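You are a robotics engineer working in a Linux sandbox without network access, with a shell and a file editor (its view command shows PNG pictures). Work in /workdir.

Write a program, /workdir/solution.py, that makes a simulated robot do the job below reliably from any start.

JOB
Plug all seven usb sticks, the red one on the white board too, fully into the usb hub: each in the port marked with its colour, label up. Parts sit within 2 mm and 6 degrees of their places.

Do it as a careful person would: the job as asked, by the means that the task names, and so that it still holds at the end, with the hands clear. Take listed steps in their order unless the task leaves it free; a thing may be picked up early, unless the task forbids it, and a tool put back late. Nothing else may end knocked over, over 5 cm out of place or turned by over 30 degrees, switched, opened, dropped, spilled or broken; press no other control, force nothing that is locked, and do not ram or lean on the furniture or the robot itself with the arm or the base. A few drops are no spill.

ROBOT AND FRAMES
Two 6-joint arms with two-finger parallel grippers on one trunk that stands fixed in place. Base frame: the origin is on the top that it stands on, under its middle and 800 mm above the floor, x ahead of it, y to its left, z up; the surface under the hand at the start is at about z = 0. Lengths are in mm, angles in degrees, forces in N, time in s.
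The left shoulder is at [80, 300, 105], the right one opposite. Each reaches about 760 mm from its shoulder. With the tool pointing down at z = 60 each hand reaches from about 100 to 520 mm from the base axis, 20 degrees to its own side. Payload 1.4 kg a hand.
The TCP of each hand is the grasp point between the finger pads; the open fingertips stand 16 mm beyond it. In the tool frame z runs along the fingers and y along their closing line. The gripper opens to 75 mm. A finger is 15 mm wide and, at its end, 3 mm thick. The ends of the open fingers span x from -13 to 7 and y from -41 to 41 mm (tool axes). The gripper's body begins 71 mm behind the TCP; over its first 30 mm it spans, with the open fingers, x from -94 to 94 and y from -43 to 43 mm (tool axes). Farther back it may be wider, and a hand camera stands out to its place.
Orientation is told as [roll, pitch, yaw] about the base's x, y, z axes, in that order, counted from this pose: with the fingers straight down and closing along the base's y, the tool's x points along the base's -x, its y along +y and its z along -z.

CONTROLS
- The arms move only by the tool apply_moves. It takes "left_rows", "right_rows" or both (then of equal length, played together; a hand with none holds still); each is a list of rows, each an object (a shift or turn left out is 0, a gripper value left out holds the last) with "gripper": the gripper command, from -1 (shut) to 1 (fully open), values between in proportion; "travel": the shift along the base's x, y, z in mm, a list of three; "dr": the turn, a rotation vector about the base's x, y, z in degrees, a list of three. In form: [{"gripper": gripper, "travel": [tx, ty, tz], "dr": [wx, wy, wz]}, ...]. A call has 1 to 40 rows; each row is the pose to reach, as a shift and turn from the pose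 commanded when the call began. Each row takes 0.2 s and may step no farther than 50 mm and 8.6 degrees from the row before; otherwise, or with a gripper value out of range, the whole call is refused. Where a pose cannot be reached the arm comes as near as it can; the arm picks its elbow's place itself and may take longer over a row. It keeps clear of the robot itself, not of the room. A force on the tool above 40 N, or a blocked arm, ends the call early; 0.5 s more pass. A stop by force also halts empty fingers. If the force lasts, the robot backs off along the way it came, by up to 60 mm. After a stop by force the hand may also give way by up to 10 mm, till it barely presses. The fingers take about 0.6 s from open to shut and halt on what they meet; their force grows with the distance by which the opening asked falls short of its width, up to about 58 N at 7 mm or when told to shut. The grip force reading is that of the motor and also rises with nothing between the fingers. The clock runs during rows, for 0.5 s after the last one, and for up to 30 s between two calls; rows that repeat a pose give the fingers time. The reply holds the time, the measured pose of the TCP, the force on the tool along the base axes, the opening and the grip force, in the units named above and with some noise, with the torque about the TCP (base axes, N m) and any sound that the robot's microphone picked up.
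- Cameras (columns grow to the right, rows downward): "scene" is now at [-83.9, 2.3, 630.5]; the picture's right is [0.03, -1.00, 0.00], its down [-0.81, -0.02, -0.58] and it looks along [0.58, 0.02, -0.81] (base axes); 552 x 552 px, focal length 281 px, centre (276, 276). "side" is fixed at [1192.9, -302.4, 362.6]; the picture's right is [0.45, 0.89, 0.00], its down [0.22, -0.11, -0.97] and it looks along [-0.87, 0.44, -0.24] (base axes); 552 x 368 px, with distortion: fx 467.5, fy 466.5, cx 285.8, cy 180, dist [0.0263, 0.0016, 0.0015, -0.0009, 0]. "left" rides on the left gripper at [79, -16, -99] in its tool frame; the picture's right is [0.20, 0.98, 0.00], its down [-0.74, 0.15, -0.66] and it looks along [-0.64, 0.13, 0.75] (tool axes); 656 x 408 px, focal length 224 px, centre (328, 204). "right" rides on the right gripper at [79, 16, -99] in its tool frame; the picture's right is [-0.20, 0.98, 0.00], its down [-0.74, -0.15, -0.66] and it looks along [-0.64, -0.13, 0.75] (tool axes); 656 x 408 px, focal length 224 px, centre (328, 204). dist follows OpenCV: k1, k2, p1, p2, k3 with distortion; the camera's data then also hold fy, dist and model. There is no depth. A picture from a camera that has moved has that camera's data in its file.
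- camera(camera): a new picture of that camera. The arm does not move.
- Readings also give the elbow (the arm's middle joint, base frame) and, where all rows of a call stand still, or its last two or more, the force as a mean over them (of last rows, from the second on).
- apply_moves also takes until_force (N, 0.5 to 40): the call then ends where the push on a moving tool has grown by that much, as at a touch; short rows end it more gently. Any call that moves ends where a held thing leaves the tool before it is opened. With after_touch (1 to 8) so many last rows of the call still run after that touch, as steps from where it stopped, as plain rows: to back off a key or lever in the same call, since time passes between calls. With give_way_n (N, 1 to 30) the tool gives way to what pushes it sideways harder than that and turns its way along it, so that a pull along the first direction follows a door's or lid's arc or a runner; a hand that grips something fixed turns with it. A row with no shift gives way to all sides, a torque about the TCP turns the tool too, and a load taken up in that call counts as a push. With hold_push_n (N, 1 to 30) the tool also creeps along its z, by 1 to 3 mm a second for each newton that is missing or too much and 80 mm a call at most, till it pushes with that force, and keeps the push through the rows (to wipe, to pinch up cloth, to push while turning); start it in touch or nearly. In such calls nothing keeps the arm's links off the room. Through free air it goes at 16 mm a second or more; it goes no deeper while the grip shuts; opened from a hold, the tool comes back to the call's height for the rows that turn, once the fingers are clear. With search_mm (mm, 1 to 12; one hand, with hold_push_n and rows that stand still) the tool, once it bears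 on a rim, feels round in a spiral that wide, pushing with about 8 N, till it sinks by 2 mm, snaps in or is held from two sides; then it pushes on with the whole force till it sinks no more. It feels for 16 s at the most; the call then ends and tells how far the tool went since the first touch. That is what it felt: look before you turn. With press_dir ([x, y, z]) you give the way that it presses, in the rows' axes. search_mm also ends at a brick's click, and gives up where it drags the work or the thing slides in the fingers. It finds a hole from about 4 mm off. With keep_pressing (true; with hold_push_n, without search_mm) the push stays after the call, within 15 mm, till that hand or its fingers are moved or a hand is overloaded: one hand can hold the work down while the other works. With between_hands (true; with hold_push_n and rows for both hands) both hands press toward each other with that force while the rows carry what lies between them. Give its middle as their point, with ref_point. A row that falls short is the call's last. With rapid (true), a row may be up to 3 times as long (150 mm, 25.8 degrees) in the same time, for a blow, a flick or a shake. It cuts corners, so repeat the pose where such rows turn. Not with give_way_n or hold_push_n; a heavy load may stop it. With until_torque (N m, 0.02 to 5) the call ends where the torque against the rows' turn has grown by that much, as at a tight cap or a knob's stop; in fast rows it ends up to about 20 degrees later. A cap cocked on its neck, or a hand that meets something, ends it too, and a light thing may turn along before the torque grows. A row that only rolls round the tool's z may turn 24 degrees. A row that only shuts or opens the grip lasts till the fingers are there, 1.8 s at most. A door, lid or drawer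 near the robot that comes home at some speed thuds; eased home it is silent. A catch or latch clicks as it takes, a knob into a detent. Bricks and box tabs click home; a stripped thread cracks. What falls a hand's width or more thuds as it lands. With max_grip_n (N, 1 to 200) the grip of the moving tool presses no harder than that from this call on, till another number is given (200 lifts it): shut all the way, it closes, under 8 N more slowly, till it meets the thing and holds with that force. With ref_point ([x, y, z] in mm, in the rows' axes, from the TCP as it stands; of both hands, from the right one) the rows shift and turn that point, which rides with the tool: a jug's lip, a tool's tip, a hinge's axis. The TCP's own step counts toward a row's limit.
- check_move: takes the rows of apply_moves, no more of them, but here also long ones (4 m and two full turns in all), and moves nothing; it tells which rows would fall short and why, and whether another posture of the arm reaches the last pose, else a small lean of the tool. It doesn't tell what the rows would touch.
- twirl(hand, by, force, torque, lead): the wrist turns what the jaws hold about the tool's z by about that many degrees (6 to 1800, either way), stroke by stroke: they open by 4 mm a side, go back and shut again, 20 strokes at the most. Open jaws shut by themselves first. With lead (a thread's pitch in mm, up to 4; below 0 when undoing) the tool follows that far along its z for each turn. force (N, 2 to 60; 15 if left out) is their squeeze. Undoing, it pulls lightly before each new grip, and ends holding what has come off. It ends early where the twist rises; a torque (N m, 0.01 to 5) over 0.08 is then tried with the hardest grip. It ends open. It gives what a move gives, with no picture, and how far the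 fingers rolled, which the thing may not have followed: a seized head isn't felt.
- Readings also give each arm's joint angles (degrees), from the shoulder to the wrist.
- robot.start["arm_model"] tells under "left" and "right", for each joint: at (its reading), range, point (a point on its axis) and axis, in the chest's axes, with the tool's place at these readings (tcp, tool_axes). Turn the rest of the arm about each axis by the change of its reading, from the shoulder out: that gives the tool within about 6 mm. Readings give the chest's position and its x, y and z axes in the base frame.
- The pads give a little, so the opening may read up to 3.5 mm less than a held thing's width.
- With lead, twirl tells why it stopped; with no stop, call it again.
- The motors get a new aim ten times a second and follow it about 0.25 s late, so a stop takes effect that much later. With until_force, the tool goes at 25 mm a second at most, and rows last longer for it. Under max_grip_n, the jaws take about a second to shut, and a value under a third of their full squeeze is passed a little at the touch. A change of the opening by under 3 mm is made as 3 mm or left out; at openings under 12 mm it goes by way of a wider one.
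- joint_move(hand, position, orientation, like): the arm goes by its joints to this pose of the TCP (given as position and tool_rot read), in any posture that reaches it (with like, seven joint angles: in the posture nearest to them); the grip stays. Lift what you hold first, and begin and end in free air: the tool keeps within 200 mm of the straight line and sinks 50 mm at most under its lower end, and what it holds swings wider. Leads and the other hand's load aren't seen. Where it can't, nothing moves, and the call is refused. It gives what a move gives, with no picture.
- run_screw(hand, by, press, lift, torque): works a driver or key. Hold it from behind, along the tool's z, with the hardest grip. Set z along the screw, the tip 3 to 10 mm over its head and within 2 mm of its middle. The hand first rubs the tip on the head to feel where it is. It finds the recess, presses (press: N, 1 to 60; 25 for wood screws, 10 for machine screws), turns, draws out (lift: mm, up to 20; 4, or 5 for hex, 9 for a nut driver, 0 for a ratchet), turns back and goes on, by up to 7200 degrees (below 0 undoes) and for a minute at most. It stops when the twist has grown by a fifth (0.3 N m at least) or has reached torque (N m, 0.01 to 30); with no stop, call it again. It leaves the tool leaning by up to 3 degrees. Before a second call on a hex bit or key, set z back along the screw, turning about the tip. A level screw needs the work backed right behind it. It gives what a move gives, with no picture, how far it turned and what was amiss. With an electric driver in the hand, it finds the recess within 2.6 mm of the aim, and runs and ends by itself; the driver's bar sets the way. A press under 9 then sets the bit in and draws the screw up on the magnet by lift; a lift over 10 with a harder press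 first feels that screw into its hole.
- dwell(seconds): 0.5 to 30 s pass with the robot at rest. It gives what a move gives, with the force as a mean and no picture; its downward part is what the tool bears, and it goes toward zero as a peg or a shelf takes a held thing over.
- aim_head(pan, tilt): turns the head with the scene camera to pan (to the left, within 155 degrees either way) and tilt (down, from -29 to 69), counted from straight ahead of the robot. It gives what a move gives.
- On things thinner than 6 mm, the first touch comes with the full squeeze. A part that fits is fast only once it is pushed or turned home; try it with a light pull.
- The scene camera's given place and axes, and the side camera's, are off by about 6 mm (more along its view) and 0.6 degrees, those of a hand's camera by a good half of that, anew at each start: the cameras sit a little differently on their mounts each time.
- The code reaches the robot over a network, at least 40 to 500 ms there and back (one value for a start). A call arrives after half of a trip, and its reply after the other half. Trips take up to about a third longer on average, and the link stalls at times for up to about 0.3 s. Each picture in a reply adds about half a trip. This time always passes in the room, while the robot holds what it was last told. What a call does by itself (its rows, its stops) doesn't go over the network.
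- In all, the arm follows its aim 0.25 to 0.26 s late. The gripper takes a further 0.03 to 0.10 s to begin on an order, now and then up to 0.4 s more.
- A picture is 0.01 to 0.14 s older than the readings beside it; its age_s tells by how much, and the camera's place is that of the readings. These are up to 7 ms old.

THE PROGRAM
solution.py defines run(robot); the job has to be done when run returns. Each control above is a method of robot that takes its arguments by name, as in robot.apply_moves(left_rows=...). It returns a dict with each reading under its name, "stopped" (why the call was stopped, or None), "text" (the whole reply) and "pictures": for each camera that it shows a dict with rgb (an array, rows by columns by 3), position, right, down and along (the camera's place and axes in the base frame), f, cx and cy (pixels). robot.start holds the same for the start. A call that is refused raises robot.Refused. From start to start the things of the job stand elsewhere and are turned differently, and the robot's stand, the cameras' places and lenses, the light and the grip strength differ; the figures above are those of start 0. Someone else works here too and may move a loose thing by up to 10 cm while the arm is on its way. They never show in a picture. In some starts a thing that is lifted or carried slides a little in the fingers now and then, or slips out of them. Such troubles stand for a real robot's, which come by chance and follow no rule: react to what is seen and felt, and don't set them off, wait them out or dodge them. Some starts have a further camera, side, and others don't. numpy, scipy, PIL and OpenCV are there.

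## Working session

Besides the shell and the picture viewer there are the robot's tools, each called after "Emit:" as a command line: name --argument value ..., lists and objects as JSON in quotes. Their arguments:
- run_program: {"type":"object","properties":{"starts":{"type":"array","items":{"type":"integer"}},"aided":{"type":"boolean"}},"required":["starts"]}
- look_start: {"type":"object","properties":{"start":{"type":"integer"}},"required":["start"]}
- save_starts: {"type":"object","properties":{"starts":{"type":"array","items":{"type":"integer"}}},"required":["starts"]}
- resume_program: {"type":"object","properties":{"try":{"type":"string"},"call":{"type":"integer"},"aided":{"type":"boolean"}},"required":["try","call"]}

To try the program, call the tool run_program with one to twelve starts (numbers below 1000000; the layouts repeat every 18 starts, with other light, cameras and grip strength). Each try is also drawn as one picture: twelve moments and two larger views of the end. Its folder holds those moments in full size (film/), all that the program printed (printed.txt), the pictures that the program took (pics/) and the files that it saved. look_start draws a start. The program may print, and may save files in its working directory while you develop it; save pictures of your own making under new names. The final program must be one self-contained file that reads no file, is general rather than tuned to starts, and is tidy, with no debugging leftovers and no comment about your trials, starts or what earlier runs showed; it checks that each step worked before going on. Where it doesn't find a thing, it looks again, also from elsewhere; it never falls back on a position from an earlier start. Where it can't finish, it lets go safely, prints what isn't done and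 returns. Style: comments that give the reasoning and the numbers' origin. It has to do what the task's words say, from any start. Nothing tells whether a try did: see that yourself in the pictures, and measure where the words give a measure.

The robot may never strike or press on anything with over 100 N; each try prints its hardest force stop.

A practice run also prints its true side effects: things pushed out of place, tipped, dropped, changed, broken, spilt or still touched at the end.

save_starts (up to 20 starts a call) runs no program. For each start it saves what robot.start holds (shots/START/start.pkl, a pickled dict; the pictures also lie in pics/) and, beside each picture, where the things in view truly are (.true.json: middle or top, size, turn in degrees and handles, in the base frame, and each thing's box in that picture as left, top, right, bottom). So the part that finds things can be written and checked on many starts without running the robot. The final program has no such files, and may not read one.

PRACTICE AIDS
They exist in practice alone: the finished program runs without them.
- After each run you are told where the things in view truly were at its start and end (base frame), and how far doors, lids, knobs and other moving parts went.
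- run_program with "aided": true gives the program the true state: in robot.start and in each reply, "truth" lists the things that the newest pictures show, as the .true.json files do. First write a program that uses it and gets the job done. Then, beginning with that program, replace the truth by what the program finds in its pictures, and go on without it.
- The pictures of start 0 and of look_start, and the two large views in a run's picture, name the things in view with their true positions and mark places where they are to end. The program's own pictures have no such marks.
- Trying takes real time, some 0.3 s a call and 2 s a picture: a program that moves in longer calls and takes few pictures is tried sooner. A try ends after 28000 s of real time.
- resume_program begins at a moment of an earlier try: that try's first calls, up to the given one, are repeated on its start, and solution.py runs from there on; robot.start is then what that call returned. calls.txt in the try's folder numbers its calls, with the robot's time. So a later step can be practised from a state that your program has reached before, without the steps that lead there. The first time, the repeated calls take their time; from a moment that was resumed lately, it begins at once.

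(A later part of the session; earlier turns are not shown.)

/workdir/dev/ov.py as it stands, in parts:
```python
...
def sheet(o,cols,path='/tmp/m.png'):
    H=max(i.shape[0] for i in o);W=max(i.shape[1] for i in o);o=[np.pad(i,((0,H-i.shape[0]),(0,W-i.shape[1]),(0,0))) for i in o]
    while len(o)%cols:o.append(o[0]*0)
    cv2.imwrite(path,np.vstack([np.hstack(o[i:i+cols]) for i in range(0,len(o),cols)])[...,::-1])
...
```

```bash
cd /workdir && python3 - <<'E'
import glob,cv2,numpy as np,os
tiles=[]
for d in sorted(glob.glob('runs/034_start*'))+['runs/033_start400']:
    im=cv2.imread(sorted(glob.glob(d+'/film/*'))[-1])
    x0=(im.shape[1]-400)//2
    c=im[160:290,x0+40:x0+320]
    c=cv2.resize(c,None,fx=1.8,fy=1.8,interpolation=cv2.INTER_CUBIC)
    cv2.putText(c,d[-3:],(5,20),0,0.7,(0,0,255),2)
    tiles.append(c)
while len(tiles)%3: tiles.append(tiles[0]*0)
rows=[np.hstack(tiles[i:i+3]) for i in range(0,len(tiles),3)]
cv2.imwrite('/tmp/ends034.png',np.vstack(rows))
E
cat > /tmp/sheet_run.py <<'E'
import glob,cv2,numpy as np,os,sys
d=sys.argv[1]; skip=int(sys.argv[2]) if len(sys.argv)>2 else 0
ps=sorted(glob.glob(d+'/pics/*.png'),key=lambda p:int(os.path.basename(p).split('_')[0]))
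tiles=[]
for p in ps[skip:]:
    im=cv2.imread(p)
    if 'scene' in p or 'side' in p: c=cv2.resize(im,(150,130),interpolation=cv2.INTER_AREA)
    else: c=cv2.resize(im[50:290,190:467],(150,130),interpolation=cv2.INTER_AREA)
    n=os.path.basename(p)[:-4].split('_'); cv2.putText(c,n[0]+n[1][0],(2,12),0,0.45,(0,0,255),1)
    tiles.append(c)
while len(tiles)%11: tiles.append(tiles[0]*0)
cv2.imwrite('/tmp/sheet.png',np.vstack([np.hstack(tiles[i:i+11]) for i in range(0,len(tiles),11)]))
print(len(ps))
E
python3 /tmp/sheet_run.py runs/034_start417 20; ls runs/034_start417/pics | head -30; cat runs/034_start417/pics/$(ls runs/034_start417/pics | grep json | tail -1)
```

```text
133
000_left.json
000_left.png
000_right.json
000_right.png
000_scene.json
000_scene.png
000_side.json
000_side.png
001_scene.json
001_scene.png
006_left.json
006_left.png
012_left.json
012_left.png
017_left.json
017_left.png
022_left.json
022_left.png
027_left.json
027_left.png
033_left.json
033_left.png
039_left.json
039_left.png
048_right.json
048_right.png
054_right.json
054_right.png
059_right.json
059_right.png
{"position": [138.2, 7.4, 153.1], "right": [0.2169, 0.9748, 0.052], "down": [0.673, -0.1879, 0.7153], "along": [0.7071, -0.1202, -0.6968], "f": 224.2, "cx": 328.0, "cy": 204.0, "age_s": 0.034}
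```

View /tmp/ends034.png

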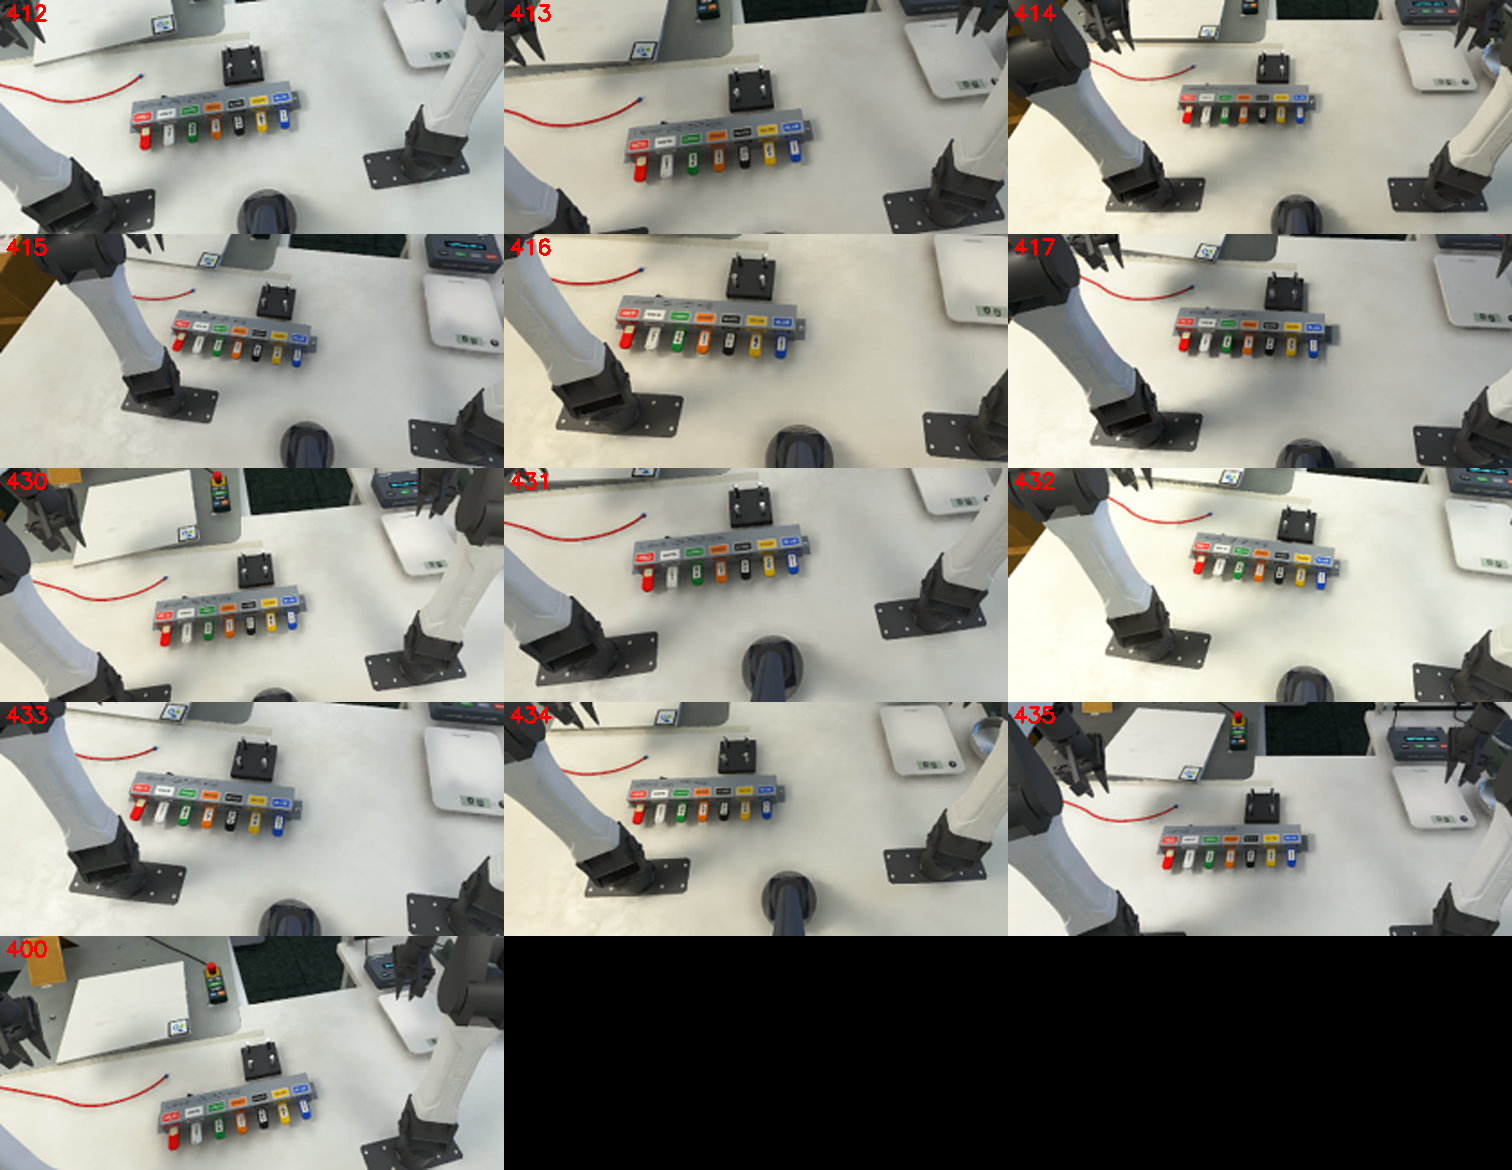

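View /tmp/sheet.png

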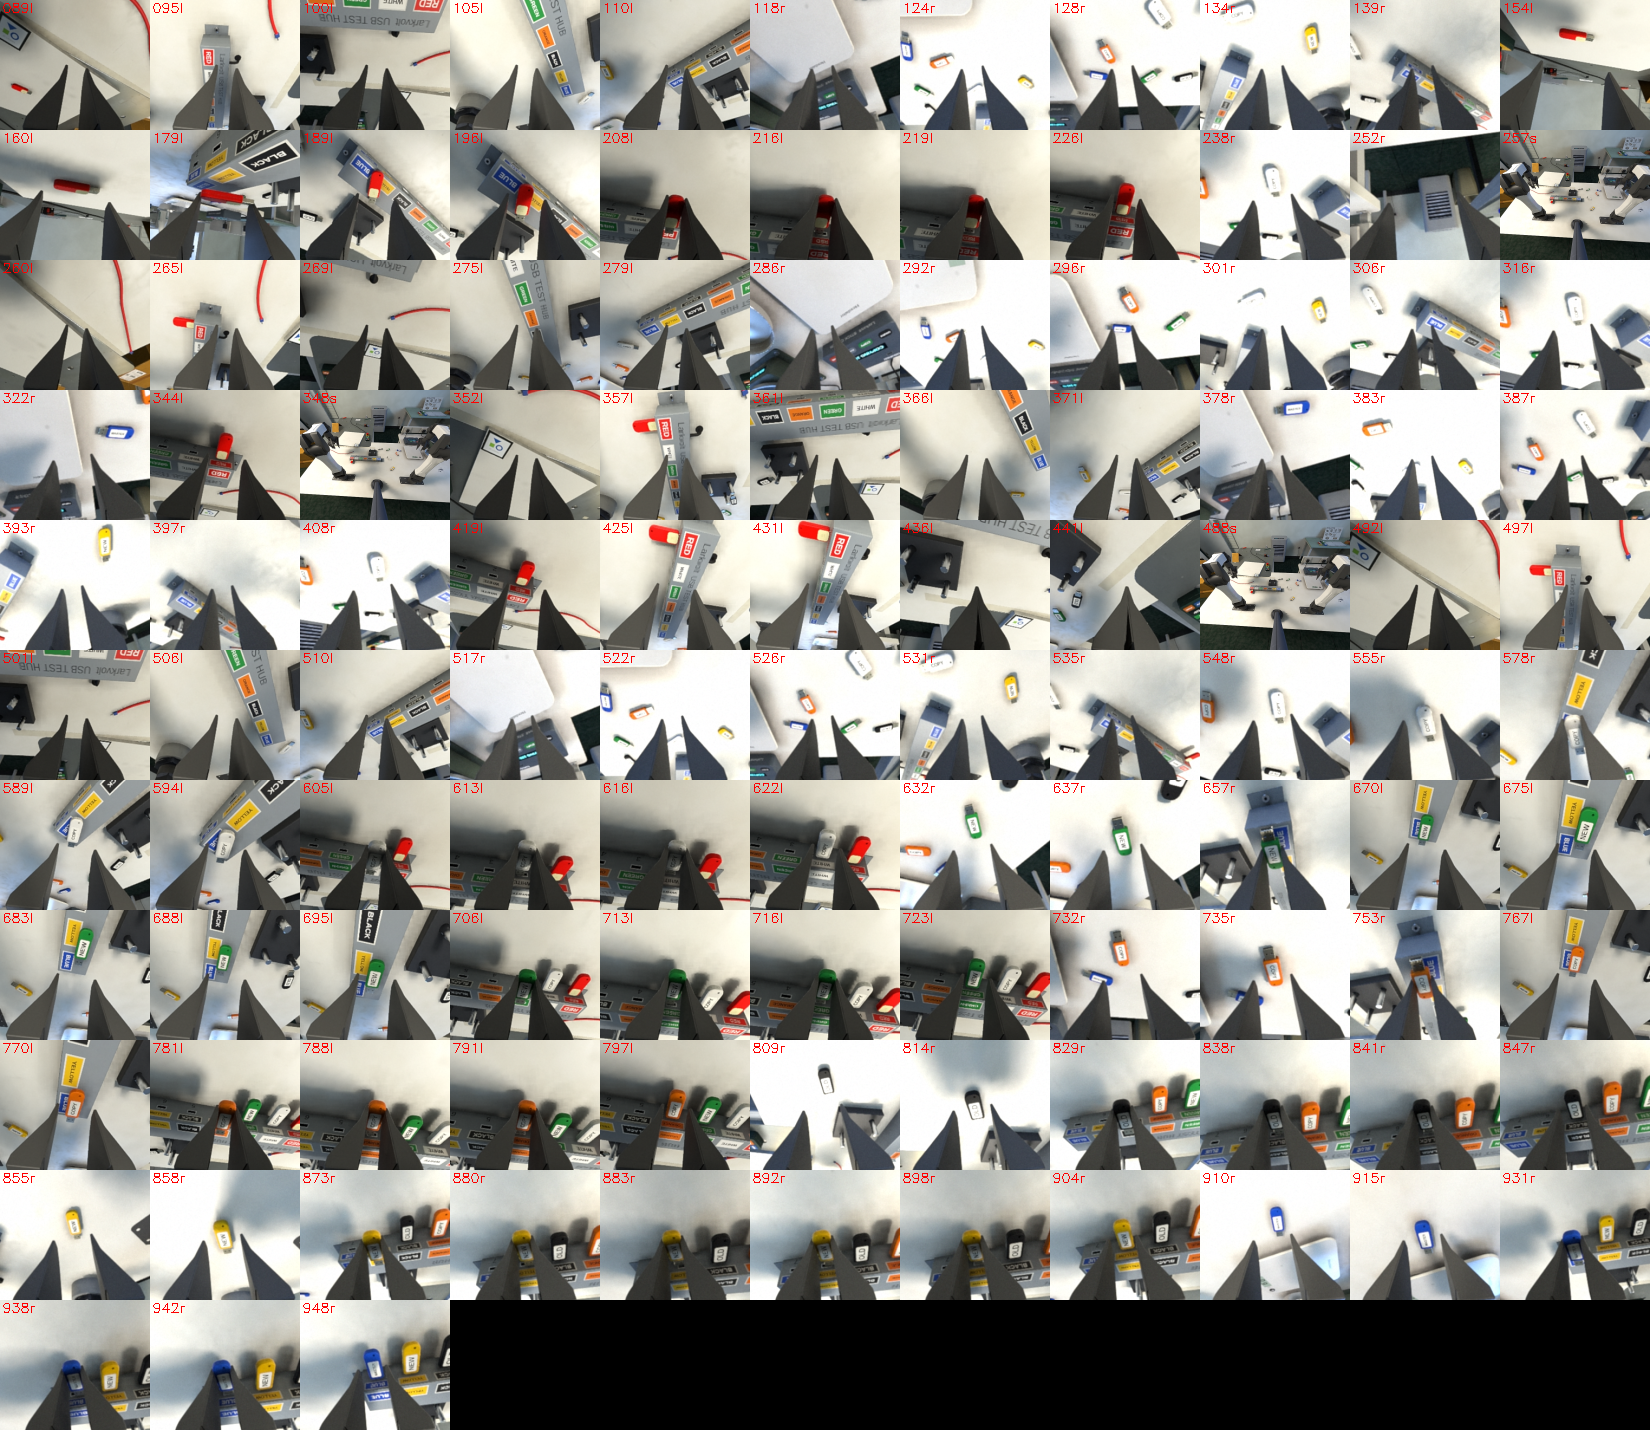

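```bash
cd /workdir && python3 - <<'E'
import cv2,numpy as np
d='runs/034_start417/pics/'
t=[]
for n in ('238_right','316_right','408_right','548_right'):
    im=cv2.imread(d+n+'.png'); t.append(cv2.resize(im[70:200,280:420],None,fx=2.4,fy=2.4,interpolation=cv2.INTER_CUBIC))
a=np.hstack(t)
t=[cv2.resize(cv2.imread(d+n+'.png'),(448,279),interpolation=cv2.INTER_AREA) for n in ('431_left','436_left','441_left')]
cv2.imwrite('/tmp/w417.png',np.vstack([a,np.hstack(t)]))
E
grep -n -E '^def |^class |^    def ' solution.py | sed -n 1,140p; sed -n 395,460p runs/034_start417/calls.txt | awk '{printf "%s %s %s; ",$1,$2,$4}'
```

```text
59:def frame(position=(0, 0, 0), roll=0.0, pitch=0.0, yaw=0.0):
66:def tool_frame(position, roll=0.0, pitch=0.0, yaw=0.0):
72:def inv(T):
79:def carry(T, points):
83:def nudge(x):
91:def turn_of(R):
95:def offset(T):
100:def gap(goal, now):
105:def moved(T, step):
112:def heading(T):
116:def wrap(angle):
120:def raised(T, dz):
124:def back(T, distance):
129:def fingers(shape, opening):
135:def carry_each(T, points):
140:class Chain:
143:    def __init__(self, model, chest):
158:    def forward(self, q):
170:    def weight_torques(self, q):
179:    def first_guess(self, T):
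188:    def solve(self, T, q, bend=lambda q: 0, margin=0.0):
217:def camera_pose(picture):
224:class View:
227:    def __init__(self, picture, pose):
234:    def project(self, T, points):
239:    def pixels(self, points):
242:    def rays(self, box):
247:    def box_round(self, uv, margin=0):
253:    def hide(self, T, corners, margin):
263:    def without(self, bodies, margin):
271:    def flatten(self, z, x_range, y_range, step):
279:def cut(image, box):
283:def on_plane(T, rays, axis, level):
291:def cover(distance, blur):
297:def band(x, half, blur):
301:def rounded_box(x, y, half_x, half_y, radius):
306:def high_pass(image, mask, sigma):
313:def contrast(image, mask, sigma):
319:def likeness(image, mask, template, weights):
332:def within(spread, fixed=np.zeros(6)):
337:def match_layers(patches, T, stiffness, prior, rounds):
377:class Mark:
380:    def __init__(self, centre, normal, half, rim, tint, text):
384:    def local(self, T, rays):
388:    def layers(self, T, rays):
394:    def window(self, view, T):
413:def port_y(colour, order):
417:def hub_marks(order):
427:def mark_scores(view, T, mark, radius):
442:def fit_hub(view, T, marks, radius):
495:def find_hub(view):
526:def arc(x, y, half_x, half_y, first, last):
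543:def paper_of(colour):
547:def stick_corners(margin=0.0):
553:def on_axis(port, depth):
558:def stick_at(middle, yaw):
562:def middle_of(S):
566:def on_edge(S, roll):
570:class StickDrawing:
573:    def __init__(self, T, rays, kind, blur):
619:    def at(self, z):
622:    def body_edge(self, z):
627:    def plug_edge(self, z):
631:    def spot(self, x, y, half_x, half_y):
635:    def lettering(self):
645:    def layers(self):
653:    def template(self, sigma):
668:def spot_sticks(view, kind, centre, reach):
692:def match_stick(view, T, kind, radius, close=False):
714:def at_known_distance(T, spread):
725:def along_sight(S, camera, normal, distance):
731:def fit_stick(view, T, kind, stiffness, prior=None):
755:def colour_of(view, T, guess):
773:def find_sticks(view, kind, centre, reach):
803:class Trouble(Exception):
807:def thinned(path, count):
811:class Hand:
818:    def __init__(self, robot, side):
828:    def read(self, reply):
835:    def start_afresh(self):
840:    def bend(self, q, errors=None):
844:    def true_pose(self, q, errors=None):
848:    def pose(self):
851:    def distance_to(self, q):
855:    def camera_in_tool(self, errors=None):
858:    def joints_for(self, T, near=None):
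862:    def at_station(self, bearing, radius, height, pitch=-5.0, turn=0.0):
867:    def look(self):
876:    def line(self, T, step=30.0, start=None):
884:    def swing(self, start, end):
894:    def ways_up(self, q):
907:    def way_out(self):
918:    def route(self, T, then=()):
939:    def rows(self, path):
948:    def reaches(self, path):
957:    def follow(self, path, opening=None, **options):
994:    def creep(self, path):
1000:    def travel(self, T, opening=None):
1017:    def glide(self, T, step):
1022:    def settle(self, T, step=15.0, tolerance=1.2):
1034:    def lead(self, q, point, force):
1039:    def close(self, limits):
1043:    def open(self, opening):
1052:    def park(self):
1065:def fit_fingers(view, T, opening):
1094:class HubSurvey:
1097:    def __init__(self, hands, pose, order):
1107:    def pose(self):
1111:    def corners(self):
1115:    def is_under(self, S):
1119:    def port(self, colour):
1122:    def sight(self, hand, view):
1137:    def learn_fingers(self, hand, views):
1144:    def adjust(self):
1160:    def calibrate(self, hand):
1191:def hand_points(opening):
1201:def clearance(poses, points, blocks):
1203:    def distance(beyond):
1214:def stick_block(S):
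1218:def above_table(S):
1223:def place_name(S):
1227:class Grip:
1240:    def __init__(self, turn, pitch, roll=0, ahead=0, use="carry"):
1259:    def at_port(self, port, depth, y=0, z=0):
1272:class Poke:
1277:    def __init__(self, x, turn, roll, pitch):
1298:class Planner:
1306:    def __init__(self, hub):
1323:    def only(self, test):
1327:    def reach_costs(self, sticks, grips=GRIPS):
1345:    def room_costs(self, sticks, others, grips=GRIPS, ported=False):
1356:    def sight_costs(self, S, grips=GRIPS):
1363:    def stroke_costs(self, sticks, others):
1375:    def source(self, S, others):
1385:    def port_costs(self, seat, others, again=False):
1391:    def way_to_port(self, colour, others, depth):
1401:    def doubt(self, place, hand, grip, cost=1.5):
1405:    def doubt_costs(self, place, ways):
1408:    def plan(self, S, goal, others, ready=None):
1445:    def cheapest(rows):
395 668.6 check_move; 396 668.8 check_move; 397 675.2 apply_moves; 398 675.3 camera; 399 689.0 check_move; 400 689.1 check_move; 401 689.3 check_move; 402 689.4 check_move; 403 696.8 apply_moves; 404 696.9 check_move; 405 697.0 check_move; 406 697.1 check_move; 407 697.3 check_move; 408 697.4 check_move; 409 697.6 check_move; 410 697.7 check_move; 411 697.9 check_move; 412 698.0 check_move; 413 698.1 check_move; 414 698.2 check_move; 415 698.4 check_move; 416 698.5 check_move; 417 698.6 check_move; 418 698.7 check_move; 419 698.8 check_move; 420 699.0 check_move; 421 699.1 check_move; 422 699.2 check_move; 423 699.3 check_move; 424 699.5 check_move; 425 699.6 check_move; 426 699.7 check_move; 427 699.8 check_move; 428 700.0 check_move; 429 700.1 check_move; 430 700.2 check_move; 431 700.3 check_move; 432 700.5 check_move; 433 700.6 check_move; 434 700.7 check_move; 435 700.8 check_move; 436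 700.9 check_move; 437 701.1 check_move; 438 701.2 check_move; 439 701.3 check_move; 440 701.5 check_move; 441 701.6 check_move; 442 701.7 check_move; 443 701.8 check_move; 444 701.9 camera; 445 702.0 check_move; 446 702.2 check_move; 447 706.0 apply_moves; 448 706.1 camera; 449 706.2 check_move; 450 706.4 check_move; 451 710.8 apply_moves; 452 713.2 apply_moves; 453 713.3 camera; 454 713.5 check_move; 455 713.6 check_move; 456 719.8 apply_moves; 457 719.9 camera; 458 720.0 check_move; 459 720.1 check_move; 460 725.6 apply_moves; 
```

View /tmp/w417.png

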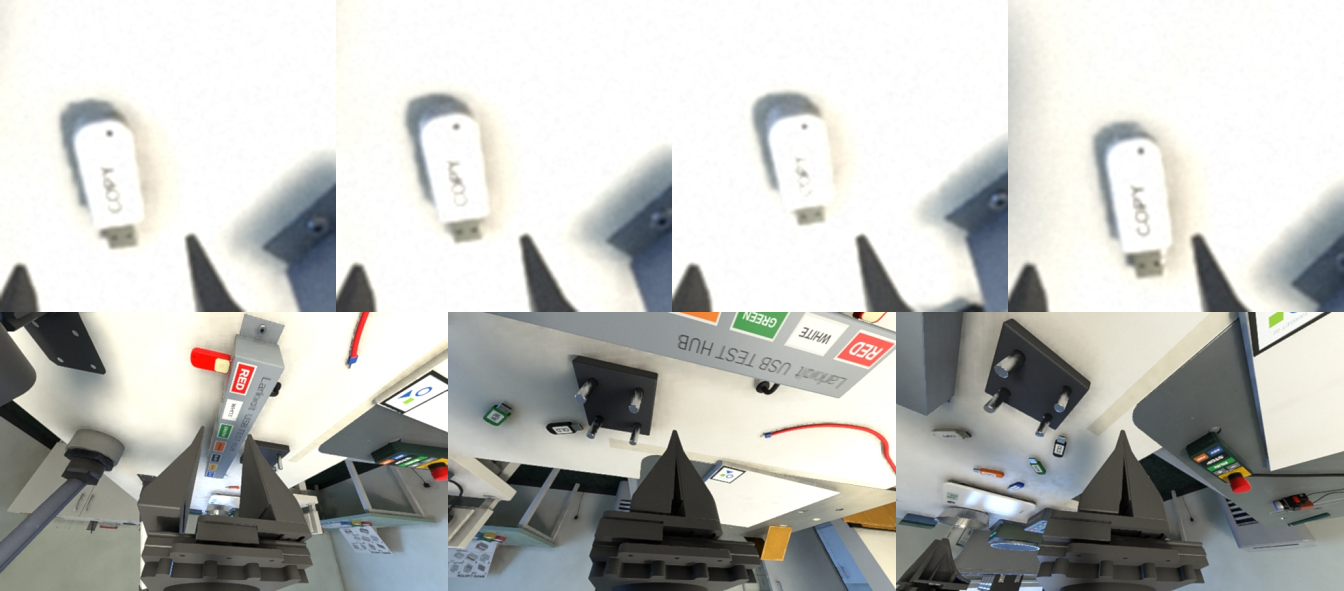

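```bash
cd /workdir && sed -n 215,375p solution.py
```

```text
def camera_pose(picture):
    T = frame(picture["position"])
    axes = np.c_[picture["right"], picture["down"], picture["along"]]
    T[:3, :3] = Rotation.from_matrix(axes).as_matrix()
    return T


class View:
    """A picture, the pose of its camera and the pixels that the gripper covers."""

    def __init__(self, picture, pose):
        self.rgb = np.asarray(picture["rgb"], np.float32)
        self.f = picture["f"]
        self.centre = np.array([picture["cx"], picture["cy"]]) - 0.5
        self.pose = pose
        self.hidden = np.zeros(self.rgb.shape[:2], np.uint8)

    def project(self, T, points):
        """Pixels of points in a frame whose pose in the camera's frame is T."""
        q = carry(T, points)
        return q[..., :2] / np.maximum(q[..., 2:], 5.0) * self.f + self.centre

    def pixels(self, points):
        return self.project(inv(self.pose), points)

    def rays(self, box):
        u, v = np.meshgrid(np.arange(box[0], box[2]), np.arange(box[1], box[3]))
        return np.stack([(u - self.centre[0]) / self.f, (v - self.centre[1]) / self.f,
                         np.ones(u.shape)], -1)

    def box_round(self, uv, margin=0):
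        """The box round some pixels, cut to the picture, or None if little of it is left."""
        low = np.maximum(np.floor(uv.min(0)) - margin, 0).astype(int)
        high = np.minimum(np.ceil(uv.max(0)) + margin + 1, self.hidden.shape[::-1]).astype(int)
        return (*low, *high) if (high - low).min() > 4 else None

    def hide(self, T, corners, margin):
        """Marks the pixels of a convex body, as far as it is in front of the camera."""
        corners = np.asarray(corners, float)
        points = np.linspace(corners[:, None], corners, 12).reshape(-1, 3)
        points = points[carry(T, points)[:, 2] > 5]
        if len(points):
            hull = cv2.convexHull(np.round(self.project(T, points)).astype(np.int32))
            cv2.fillConvexPoly(self.hidden, hull, 1)
            cv2.polylines(self.hidden, [hull], True, 1, 2 * margin)

    def without(self, bodies, margin):
        """The view with some bodies hidden, each given by its corners in the base frame."""
        view = copy.copy(self)
        view.hidden = self.hidden.copy()
        for corners in bodies:
            view.hide(inv(self.pose), corners, margin)
        return view

    def flatten(self, z, x_range, y_range, step):
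        """The picture laid onto a level plane (rows along x), and where that is valid."""
        x, y = np.meshgrid(np.arange(*x_range, step), np.arange(*y_range, step), indexing="ij")
        uv = self.pixels(np.stack([x, y, np.full(x.shape, z)], -1)).astype(np.float32)
        image = cv2.remap(self.rgb, uv, None, cv2.INTER_LINEAR, borderMode=cv2.BORDER_REPLICATE)
        return image, cv2.remap(1 - self.hidden, uv, None, cv2.INTER_NEAREST) > 0


def cut(image, box):
    return image[box[1]:box[3], box[0]:box[2]]


def on_plane(T, rays, axis, level):
    """Where rays meet a plane of the frame whose pose in the camera's frame is T."""
    back = inv(T)
    d = rays @ back[:3, :3].T
    reach = (level - back[axis, 3]) / np.where(np.abs(d[..., axis]) < 1e-4, 1e-4, d[..., axis])
    return back[:3, 3] + d * np.abs(reach)[..., None]


def cover(distance, blur):
    """How much of each pixel a shape covers, given the signed distance from its outline."""
    slope = np.hypot(*np.gradient(distance))
    return ndtr(-distance / (np.maximum(slope, 1e-3) * blur))


def band(x, half, blur):
    return ndtr((half - x) / blur) - ndtr((-half - x) / blur)


def rounded_box(x, y, half_x, half_y, radius):
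    qx, qy = np.abs(x) - half_x + radius, np.abs(y) - half_y + radius
    return np.hypot(np.maximum(qx, 0), np.maximum(qy, 0)) + np.minimum(np.maximum(qx, qy), 0) - radius


def high_pass(image, mask, sigma):
    """The image less its local mean over the mask: shading and soft shadows drop out."""
    weight = mask.astype(np.float32)[..., None]
    sums = cv2.GaussianBlur(np.dstack([image * weight, weight]), (0, 0), sigma)
    return (image - sums[..., :-1] / (sums[..., -1:] + 1e-6)) * weight


def contrast(image, mask, sigma):
    """Local colour ratios, which are the same in light and in shade; hue counts more than brightness."""
    logs = np.log(np.asarray(image, np.float32) + 25)
    return high_pass(HUE_GAIN * logs - (HUE_GAIN - 1) * logs.mean(-1, keepdims=True), mask, sigma)


def likeness(image, mask, template, weights):
    """How like the template each place of the image is: 1 for the same, 0 for unrelated.

    Unlike a correlation, this also asks for the right strength of contrast. A place that is
    mostly hidden scores low.
    """
    energy = (template ** 2).sum(-1) * weights
    product = cv2.matchTemplate(image, template * weights[..., None], cv2.TM_CCORR)
    energies = cv2.matchTemplate(np.dstack([(image ** 2).sum(-1), mask.astype(np.float32)]),
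                                 np.dstack([weights, energy]), cv2.TM_CCORR)
    return 2 * product / np.maximum(energies, 1.5 * energy.sum() + 1e-3)


def within(spread, fixed=np.zeros(6)):
    """The stiffness that keeps a pose within spread (mm, degrees), and a sum of its parts fixed."""
    return np.diag(1 / np.asarray(spread, float) ** 2) + 100 * np.outer(fixed, fixed)


def match_layers(patches, T, stiffness, prior, rounds):
    """Moves the pose T until drawn layers explain the picture's patches best.

    A patch is (pixel colours, draw), where draw(T) gives one column per layer. The layers'
    colours are solved anew at each step, so light and colour cast do not matter. stiffness
    ties T to the pose prior. Returns the pose, its information matrix, and each patch's layer
    colours and misfit.
    """
    weights = [np.ones((len(colours), 1)) for colours, _ in patches]
    for _ in range(rounds):
        information, pull, results = np.zeros((6, 6)), np.zeros(6), []
        for k, (colours, draw) in enumerate(patches):
            layers = draw(T)
            for _ in range(2):
                weighted = layers * weights[k]
                solver = np.linalg.solve(weighted.T @ layers + 1e-3 * np.eye(layers.shape[1]), weighted.T)
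                paint = solver @ colours
                rest = colours - layers @ paint
                size = np.sqrt((rest ** 2).mean(1, keepdims=True))
                noise = 1.5 * np.median(size) + 0.02 * colours.std(0).mean() + 0.3
                weights[k] = 1 / (1 + (size / (3 * noise)) ** 2)
            J = []
            for step in 0.02 * np.eye(6):
                change = (draw(T @ nudge(step)) - layers) @ paint / 0.02
                J.append((change - layers @ (solver @ change)).ravel())
            J = np.array(J)
            # Neighbouring pixels and the three channels err together: count one in 30.
            trusted = J * np.repeat(weights[k][:, 0], 3) / (30 * noise ** 2)
            information += trusted @ J.T
            pull += trusted @ rest.ravel()
            results.append((paint, np.sqrt((rest ** 2).mean() / (colours.var(0).mean() + 1e-6))))
        step = np.linalg.solve(information + stiffness, pull - stiffness @ offset(inv(prior) @ T))
        T = T @ nudge(step)
        if np.abs(step).max() < 0.02:
            break
    return T, information, results


# ---------------------------------------------------------------------------- the hub
```

```bash
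cd /workdir && sed -n 518,800p solution.py; sed -n 1520,1568p solution.py
```

```text
        if score > best[0]:
            pose = frame((*(corner + step * np.array([v, u])), 0), yaw=yaw) @ frame((-14.26, 0, 0))
            best = (score, (pose, tuple(COLOURS[k] for k in chosen[1])))
    return best[1]


# ---------------------------------------------------------------------------- the sticks

def arc(x, y, half_x, half_y, first, last):
    angles = np.radians(np.linspace(first, last, 9))
    return np.c_[x + half_x * np.cos(angles), y + half_y * np.sin(angles)]


# The pen strokes of the white stick's label, in the stick's frame. That stick has the table's
# colour, so its lettering is most of what there is to see.
LETTERS = (arc(-9.75, 0, 2.25, 2.1, -130, 130), arc(-15.15, 0, 2.3, 2.1, 0, 360),
           np.r_[[(-19.05, 2.1), (-19.05, -2.1)], arc(-20.5, -0.9, 1.9, 1.2, 270, 90), [(-19.05, 0.3)]],
           np.array([(-24.0, -2.1), (-25.55, 0.3), (-25.55, 2.1), (-25.55, 0.3), (-27.1, -2.1)]))
STROKES = np.concatenate([np.stack([line[:-1], line[1:]], 1) for line in LETTERS])
# A stick that has fallen may show the camera its underside, may stand on a long edge, or both.
# Its kind is its colour with these endings; its pose is told as if it lay the right way up.
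UNDERSIDE, ON_EDGE = " underside", " on edge"
PLUG_TIP = frame((PLUG_LENGTH, 0, 0))


def paper_of(colour):
    return np.array((1, 0.97, 0.75) if colour == "red" else (1, 1, 1))


def stick_corners(margin=0.0):
    return np.array([(x, y, z) for x in (-BODY_LENGTH - margin, PLUG_LENGTH + margin)
                     for y in (-BODY_HALF_WIDTH - margin, BODY_HALF_WIDTH + margin)
                     for z in (-BODY_HALF_HEIGHT, BODY_HALF_HEIGHT)])


def on_axis(port, depth):
    """The pose of a stick that is in line with a port, its tip at some depth."""
    return port @ frame((depth - PLUG_LENGTH, 0, 0))


def stick_at(middle, yaw):
    return frame(middle, yaw=yaw) @ frame((-STICK_MIDDLE, 0, 0))


def middle_of(S):
    return carry(S, (STICK_MIDDLE, 0, 0))


def on_edge(S, roll):
    return S @ frame((0, 0, EDGE_RISE / 2), roll=roll)


class StickDrawing:
    """How much of each pixel the parts of a stick cover, for its pose T in the camera's frame."""

    def __init__(self, T, rays, kind, blur):
        side = np.sign(inv(T)[1, 3])
        T = on_edge(T, -90 * side) if ON_EDGE in kind else T
        self.level = on_plane(T, rays, 2, 0)
        self.rise = on_plane(T, rays, 2, 1) - self.level
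        self.colour = colour = kind.split()[0]
        top, low = BODY_HALF_HEIGHT, PLUG_HALF_HEIGHT
        top_edge, plug_top = self.body_edge(top), self.plug_edge(low)
        upper = np.minimum(top_edge, self.body_edge(low))
        plug = np.minimum(plug_top, np.minimum(self.plug_edge(0), self.plug_edge(-low)))
        if ON_EDGE in kind:
            # From straight above, only the narrow sides of body and plug are left to see.
            for y in (8, 0):
                x, _, z = np.moveaxis(on_plane(T, rays, 1, -side * y), -1, 0)
                upper = np.minimum(upper, rounded_box(x + BODY_LENGTH / 2 - y / 4, z, BODY_LENGTH / 2 - y / 4, top, 2))
                plug = np.minimum(plug, rounded_box(x - PLUG_LENGTH / 2, z, PLUG_LENGTH / 2, low, 0.3))
        whole = np.minimum(upper, np.minimum(self.body_edge(-0.6), self.body_edge(-3.3)))
        self.outline = np.minimum(whole, plug)
        # The body's upper half hides the plug, and the plug hides the body's lower half.
        upper, plug = cover(upper, blur), cover(plug, blur)
        self.plug, self.plug_top = plug * (1 - upper), cover(plug_top, blur) * (1 - upper)
        self.body = upper + (cover(whole, blur) - upper) * (1 - plug)
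        self.ground = 1 - self.body - self.plug
        self.top = cover(top_edge + 0.1, blur)
        # The picture's blur in mm, along and across the stick.
        self.smear = [blur * np.median(np.hypot(*np.gradient(c[::2, ::2]))) / 2 for c in self.at(0)]
        x, y = self.at(low)
        self.windows = self.spot(x - 7.4, np.abs(y) - 3.0, 0.85, 0.93) * (1 - upper)
        self.x, self.y = x, y = self.at(top)
        self.hole = self.spot(x + 39.35, y - (-3.0 if UNDERSIDE in kind else 3.0), 1.0, 1.0)
        self.unknown, self.text = np.zeros(x.shape, bool), np.zeros(x.shape)
        if UNDERSIDE in kind:
            self.label = self.windows = np.zeros(x.shape)
            return
        if colour == "red":
            # Its label is a blank pad, 1.1 mm thick.
            pad = [rounded_box(a + 8.1, b, 7.75, 6.9, 1.0) for a, b in ((x, y), self.at(top + 1.1))]
            self.label = cover(np.minimum(*pad), blur)
            return
        self.label = cover(rounded_box(x - LABEL_X, y, 13.3, 6.8, 1.2), blur)
        self.text = 0.4 * self.spot(x - LABEL_X, y, 9.7, 2.6)
        if colour != "white":
            self.unknown = rounded_box(x - LABEL_X, y, 11.5, 4.8, 2.0) < 0
        elif np.mean(self.smear) < 1.3:
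            self.text = 0.85 * self.lettering()

    def at(self, z):
        return np.moveaxis((self.level + self.rise * z)[..., :2], -1, 0)

    def body_edge(self, z):
        x, y = self.at(z)
        half = BODY_LENGTH / 2
        return rounded_box(x + half, y, half, BODY_HALF_WIDTH, np.where(x < -half, 7.8, 2.4))

    def plug_edge(self, z):
        x, y = self.at(z)
        return rounded_box(x - PLUG_LENGTH / 2 + 1, y, PLUG_LENGTH / 2 + 1, PLUG_HALF_WIDTH, 0.3)

    def spot(self, x, y, half_x, half_y):
        """A rectangle that may be smaller than the blur."""
        return band(x, half_x, self.smear[0]) * band(y, half_y, self.smear[1])

    def lettering(self):
        smear = np.mean(self.smear)
        near = rounded_box(self.x - LABEL_X, self.y, 10.5, 2.7, 0) < 3 * smear
        points = np.c_[self.x[near], self.y[near]][:, None] - STROKES[:, 0]
        way = STROKES[:, 1] - STROKES[:, 0]
        share = np.clip((points * way).sum(-1) / (way ** 2).sum(-1), 0, 1)
        ink = np.zeros(near.shape)
        ink[near] = band(np.linalg.norm(points - share[..., None] * way, axis=-1).min(1), 0.45, smear)
        return ink

    def layers(self):
        """The stick's parts, with shading that changes round its sides and on the ground by them."""
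        u, v = (self.x - STICK_MIDDLE) / 30, self.y / 15
        sides = self.body - self.top
        shadow = self.ground * np.exp(-np.maximum(self.outline, 0) / 2)
        return np.stack([self.top, self.top * u, self.label, self.text, self.hole, self.plug, self.plug_top,
                         self.windows, *(part * k for part in (sides, shadow) for k in (1, u, v))], -1)

    def template(self, sigma):
        """The stick's usual contrast on a grey ground (a label's brightness is 1), and weights.

        The metal plug may mirror a lamp or the dark room, so it counts for little.
        """
        tint = np.array(TINT[self.colour])
        shadow = 0.3 * np.exp(-np.maximum(self.outline, 0) / 2.5)
        image = (0.6 * self.body + 0.4 * self.top - 0.7 * self.hole)[..., None] * tint
        image += self.label[..., None] * (paper_of(self.colour) - tint)
        greys = 0.85 * self.ground * (1 - shadow) - self.text + 0.6 * self.plug - 0.5 * self.windows
        weights = (self.outline < 4) * np.where(self.at(0)[0] < -0.5, 1, 0.15 if self.colour == "white" else 1)
        return (contrast(170 * np.maximum(image + greys[..., None], 0), np.ones(weights.shape), sigma),
                weights.astype(np.float32))


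def spot_sticks(view, kind, centre, reach):
    """The likeliest poses of a stick within reach mm of centre and level with it.

    The picture is laid onto the plane of the stick's top, where only the heading is open.
    """
    camera = view.pose[:3, 3] - centre
    step = float(np.clip(np.linalg.norm(camera) / view.f * 1.3, 1.5, 2.6))
    half = int(38 / step)
    x_range, y_range = (centre[k] + np.array([-1, 1]) * (reach + half * step) for k in (0, 1))
    image, valid = view.flatten(centre[2] + BODY_HALF_HEIGHT, x_range, y_range, step)
    if valid.mean() < 0.05:
        return []
    image = contrast(image, valid, 7 / step)
    grid = np.arange(-half, half + 1) * step
    rays = np.dstack([*np.meshgrid(grid, grid, indexing="ij"), np.full((len(grid),) * 2, BODY_HALF_HEIGHT)]) - camera
    yaws = np.arange(0, 360, 15)
    scores = [likeness(image, valid, *StickDrawing(stick_at(-camera, yaw), rays, kind, 0.9).template(7 / step))
              for yaw in yaws]
    scores, best = np.max(scores, 0), yaws[np.argmax(scores, 0)]
    rows, columns = np.nonzero((scores == cv2.dilate(scores, np.ones((half, half)))) & (scores > 0.3))
    peaks = sorted(zip(rows, columns), key=lambda at: -scores[at])[:3]
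    return [stick_at(centre + (i * step - reach, j * step - reach, 0), best[i, j]) for i, j in peaks]


def match_stick(view, T, kind, radius, close=False):
    """The best likeness of a drawn stick within radius pixels of T, and the pose there.

    From close by the pattern on its top is enough, so shadows and background can be left out.
    """
    box = view.box_round(view.project(T, stick_corners(9)))
    if box is None or T[2, 3] < 40:
        return 0.0, T
    drawing, close = StickDrawing(T, view.rays(box), kind, 0.9), close and kind in COLOURS
    sigma = 1.5 if close else min(5 * view.f / T[2, 3], 6)
    template, weights = drawing.template(sigma)
    if close:
        top = (drawing.body_edge(BODY_HALF_HEIGHT) < -1) & ~drawing.unknown
        weights = top * np.where(cut(view.hidden, box), 0.2, 1).astype(np.float32)
    wide = np.array(box) + (0, 0, 2 * radius, 2 * radius)
    image, valid = (cut(cv2.copyMakeBorder(a, *[radius] * 4, cv2.BORDER_CONSTANT), wide)
                    for a in (view.rgb, 1 - view.hidden))
    image = contrast(cv2.GaussianBlur(image, (0, 0), 0.6), valid, sigma)
    _, score, _, at = cv2.minMaxLoc(likeness(image, valid, template, weights))
    return score, frame((*((np.array(at) - radius) / view.f * T[2, 3]), 0)) @ T


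def at_known_distance(T, spread):
    """The stiffness for a stick at T that may move within spread, but not along the line of sight.

    One picture tells that distance only to some millimetres, and mostly too short.
    """
    middle = np.array([STICK_MIDDLE, 0, 0])
    sight = middle - inv(T)[:3, 3]
    sight /= np.linalg.norm(sight)
    return within(spread, np.r_[sight, np.radians(np.cross(middle, sight))])


def along_sight(S, camera, normal, distance):
    """The stick S, slid along the line of sight till it has moved by distance along normal."""
    sight = middle_of(S) - camera
    return frame(sight * distance / (sight @ normal)) @ S


def fit_stick(view, T, kind, stiffness, prior=None):
    """Fits a stick whose pose T is good to about two pixels, first in a blurred picture.

    Returns the pose in the camera's frame, how dark the lettering is (0 to about 1; on the underside,
    the lanyard's hole) and the misfit, or None if too little of the stick is in sight.
    """
    prior = T if prior is None else prior
    for blur in (1.6, 0.9):
        box = view.box_round(view.project(T, stick_corners(6)))
        if box is None:
            return None
        rays = view.rays(box)
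        drawing = StickDrawing(T, rays, kind, blur)
        mask = (drawing.outline < 1.5 + blur) & ~drawing.unknown
        seen = mask & (cut(view.hidden, box) == 0)
        if seen.sum() < max(60, 0.4 * mask.sum()):
            return None
        image = cv2.GaussianBlur(view.rgb, (0, 0), np.sqrt(blur ** 2 - BLUR ** 2))
        patch = (high_pass(cut(image, box), seen, 2 + blur)[seen],
                 lambda P: high_pass(StickDrawing(P, rays, kind, blur).layers(), seen, 2 + blur)[seen])
        T, _, [(paint, misfit)] = match_layers([patch], T, stiffness, prior, 6)
    return T, -paint[4 if UNDERSIDE in kind else 3].mean() / cut(image, box)[seen].mean(), misfit


def colour_of(view, T, guess):
    """The colour of the stick at T, from the hue of its body against that of its label, if that shows."""
    box = view.box_round(view.project(T, stick_corners(4)))
    if guess not in COLOURS or box is None:
        return guess
    drawing = StickDrawing(T, view.rays(box), guess, 1.0)
    seen = (drawing.outline < 2) & ~drawing.unknown & (cut(view.hidden, box) == 0)
    layers = np.stack([drawing.top - drawing.label, drawing.label, drawing.body - drawing.top, drawing.text,
                       drawing.plug, drawing.ground], -1)[seen]
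    body, label = np.linalg.solve(layers.T @ layers + 0.01 * np.eye(6), layers.T @ cut(view.rgb, box)[seen])[:2]
    # The share of red, green and blue light that the body swallows; blur thins all three alike.
    swallowed = 1 - body / np.maximum(label / paper_of(guess), 1)
    if np.linalg.norm(swallowed) < 0.4:
        return "white"
    usual = {colour: 1 - np.array(tint) for colour, tint in TINT.items() if colour != "white"}
    return max(usual, key=lambda colour: usual[colour] @ swallowed / np.linalg.norm(usual[colour]))


def find_sticks(view, kind, centre, reach):
    """Likeness and rough pose of the things round centre that look like this stick, best first."""
    found = []
    for S in spot_sticks(view, kind, np.array(centre, float), reach):
        guesses = [inv(view.pose) @ stick_at(middle_of(S), heading(S) + turn) for turn in (-6, 0, 6, 174, 180, 186)]
        score, T = max((match_stick(view, T, kind, 4) for T in guesses), key=lambda match: match[0])
        if score > 0.4:
            found.append((score - 0.25 * (colour_of(view, T, kind) != kind), view.pose @ T))
    return sorted(found, key=lambda entry: -entry[0])


# ---------------------------------------------------------------------------- the arms

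# What is unknown about an arm, as mean and spread: six joint offsets (degrees), the camera's
# shift (mm) and turn on its mount, and how far shoulder, elbow and wrist bend (degrees per N m).
ERROR_MEAN = np.r_[np.zeros(12), 0.05, 0.4, 1.2]
ERROR_SPREAD = np.r_[np.full(6, 2.5), 3.5, 3.5, 7.0, np.full(3, 0.35), 0.1, 0.2, 0.4]
# Friction leaves each joint about this many degrees short of its aim. Shaking the aims by as
# much frees the joints; with these signs their effects at the fingertips nearly cancel.
SHAKE = np.array([0.17, 0.3, -0.3, 0.4, 0.2, 0.2])
WIGGLE = np.outer((3, -2.2, 1.6, -1.1, 0.6, 0), SHAKE)
# Degrees by which each joint yields to a N m, in its servo and its gears together.
YIELD = np.array([0.8, 0.8, 0.8, 5.9, 5.9, 5.9])
# At this height of the TCP, fingers and stick pass 20 mm over the pins that stand behind the hub.
CARRY_HEIGHT = 92.0
# The left tool's poses (x, y, z, roll, pitch, yaw) for measuring the hub; the right one's mirror them.
HUB_VIEWS = ((-20, 0, 115, 0, -10, 0), (-20, 0, 95, 0, -25, -35), (-10, -20, 90, 0, -20, 30), (-10, 0, 95, -20, -5, 0),
             (-10, 0, 95, 20, -5, -10), (-25, 60, 85, 0, -20, 0), (-25, -60, 85, 0, -25, -20))
# Where a hand looks out over its half of the table: bearing, radius and turn as in Hand.at_station.
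LOOKOUTS = ((10, 400, 10), (0, 260, -100), (-20, 300, 10), (-40, 260, -90), (-60, 300, 10))
# A plug slides in freely for 5 mm and resists from there on. In a picture, one that is home shows
# 12.3 mm deep, give or take 0.4, and one that is 2 mm short shows 10.3.
SEATED = 11.2
UP = np.array([0.0, 0.0, 1.0])


class Lost(Trouble):
    """A stick is not where it was thought to be."""


class Moved(Trouble):
    """A stick was moved while the hand came down to it."""


def lying(S):
    return stick_at(middle_of(S), heading(S))


def recognise(view, S, kind, turn, least):
    """The pose of a stick that lies at the height of S, within 13 pixels and turn degrees of it, or None."""
    guesses = [inv(view.pose) @ stick_at(middle_of(S), heading(S) + k * turn) for k in (-1, 0, 1)]
    score, T = max((match_stick(view, T, kind, 13, True) for T in guesses), key=lambda match: match[0])
    fit = fit_stick(view, T, kind, at_known_distance(T, (5, 5, 5, 0.7, 0.7, 4))) if score > least else None
    if fit is None:
        return None
    found = lying(view.pose @ fit[0])
    return along_sight(found, view.pose[:3, 3], UP, S[2, 3] - found[2, 3])


def confirm(view, S, kind, score):
    """The exact pose of something that looks like a stick by the given score, or None if it is none."""
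    fit = fit_stick(view, inv(view.pose) @ S, kind, within((8, 8, 1 if S[2, 3] > 35 else 4, 1, 1, 6)))
    if fit is None or colour_of(view, fit[0], kind) != kind:
        return None
    close = match_stick(view, fit[0], kind, 2, True)[0]
    if kind.startswith("white"):
        # Shadows and the hub's labels can look like this stick, but they lack its dark marks.
        sure = fit[1] > 0.35 and close > 0.5 and (kind == "white" or fit[1] < 1.5 and fit[2] < 0.6)
    elif kind in COLOURS:
        sure = fit[2] < 0.65 and (score > 0.62 or close > 0.7)
    else:
        sure = fit[2] < 0.85 and max(score, close) > 0.62
    return lying(view.pose @ fit[0]) if sure else None


def tip_in(port, S):
    """Where the tip of the plug is in a port's frame."""
```

```bash
cd /workdir && ls -t dev | head -40; cat dev/final.py | head -60; cat dev/mk.sh; nproc; df -h . | tail -1
```

```text
final_a.py
p4.py
p6.py
p5.py
p0.py
v7
final.py
p1.py
p3.py
v6
e32.py
p2.py
ed.py
v5
rec.py
e31.py
e30.py
v4
v3
e23.py
lib.py
v2
ov.py
e21.py
e20.py
n.sh
v1
mk.sh
old
geo.py
t_stickgeo2.py
t_stickgeo.py
kin0.py
hub1.py
hub0.py
mont.py
h.py
# builds the tidy solution: python3 dev/final.py [target]
import glob,re,sys
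out=[]
for p in sorted(glob.glob('/workdir/dev/p[0-9].py')):
    for l in open(p).read().split('\n')[:-1]:
        m=re.match(r'(\s*).*# DEV: (.*)',l)
        if m: out.append(m[1]+m[2])
        elif '# DEV' not in l: out.append(l)
s=re.sub(r'\n+(# -{20,} )',r'\n\n\n\1','\n'.join(out)+'\n')
assert not re.search(r'\b(note|keep|show|rpy)\(|REC|truth',s)
compile(s,'s','exec');open(sys.argv[1] if len(sys.argv)>1 else '/workdir/solution.py','w').write(s)
print(len(out),'lines; longest',max(map(len,out)))
#!/bin/sh
# dev build: mk.sh [extra.py]
cd /workdir; cat dev/p[0-9].py dev/rec.py $1 > solution.py; python3 -c "import solution"
2
/dev/vda        252G  7.2G   74G   9% /
```

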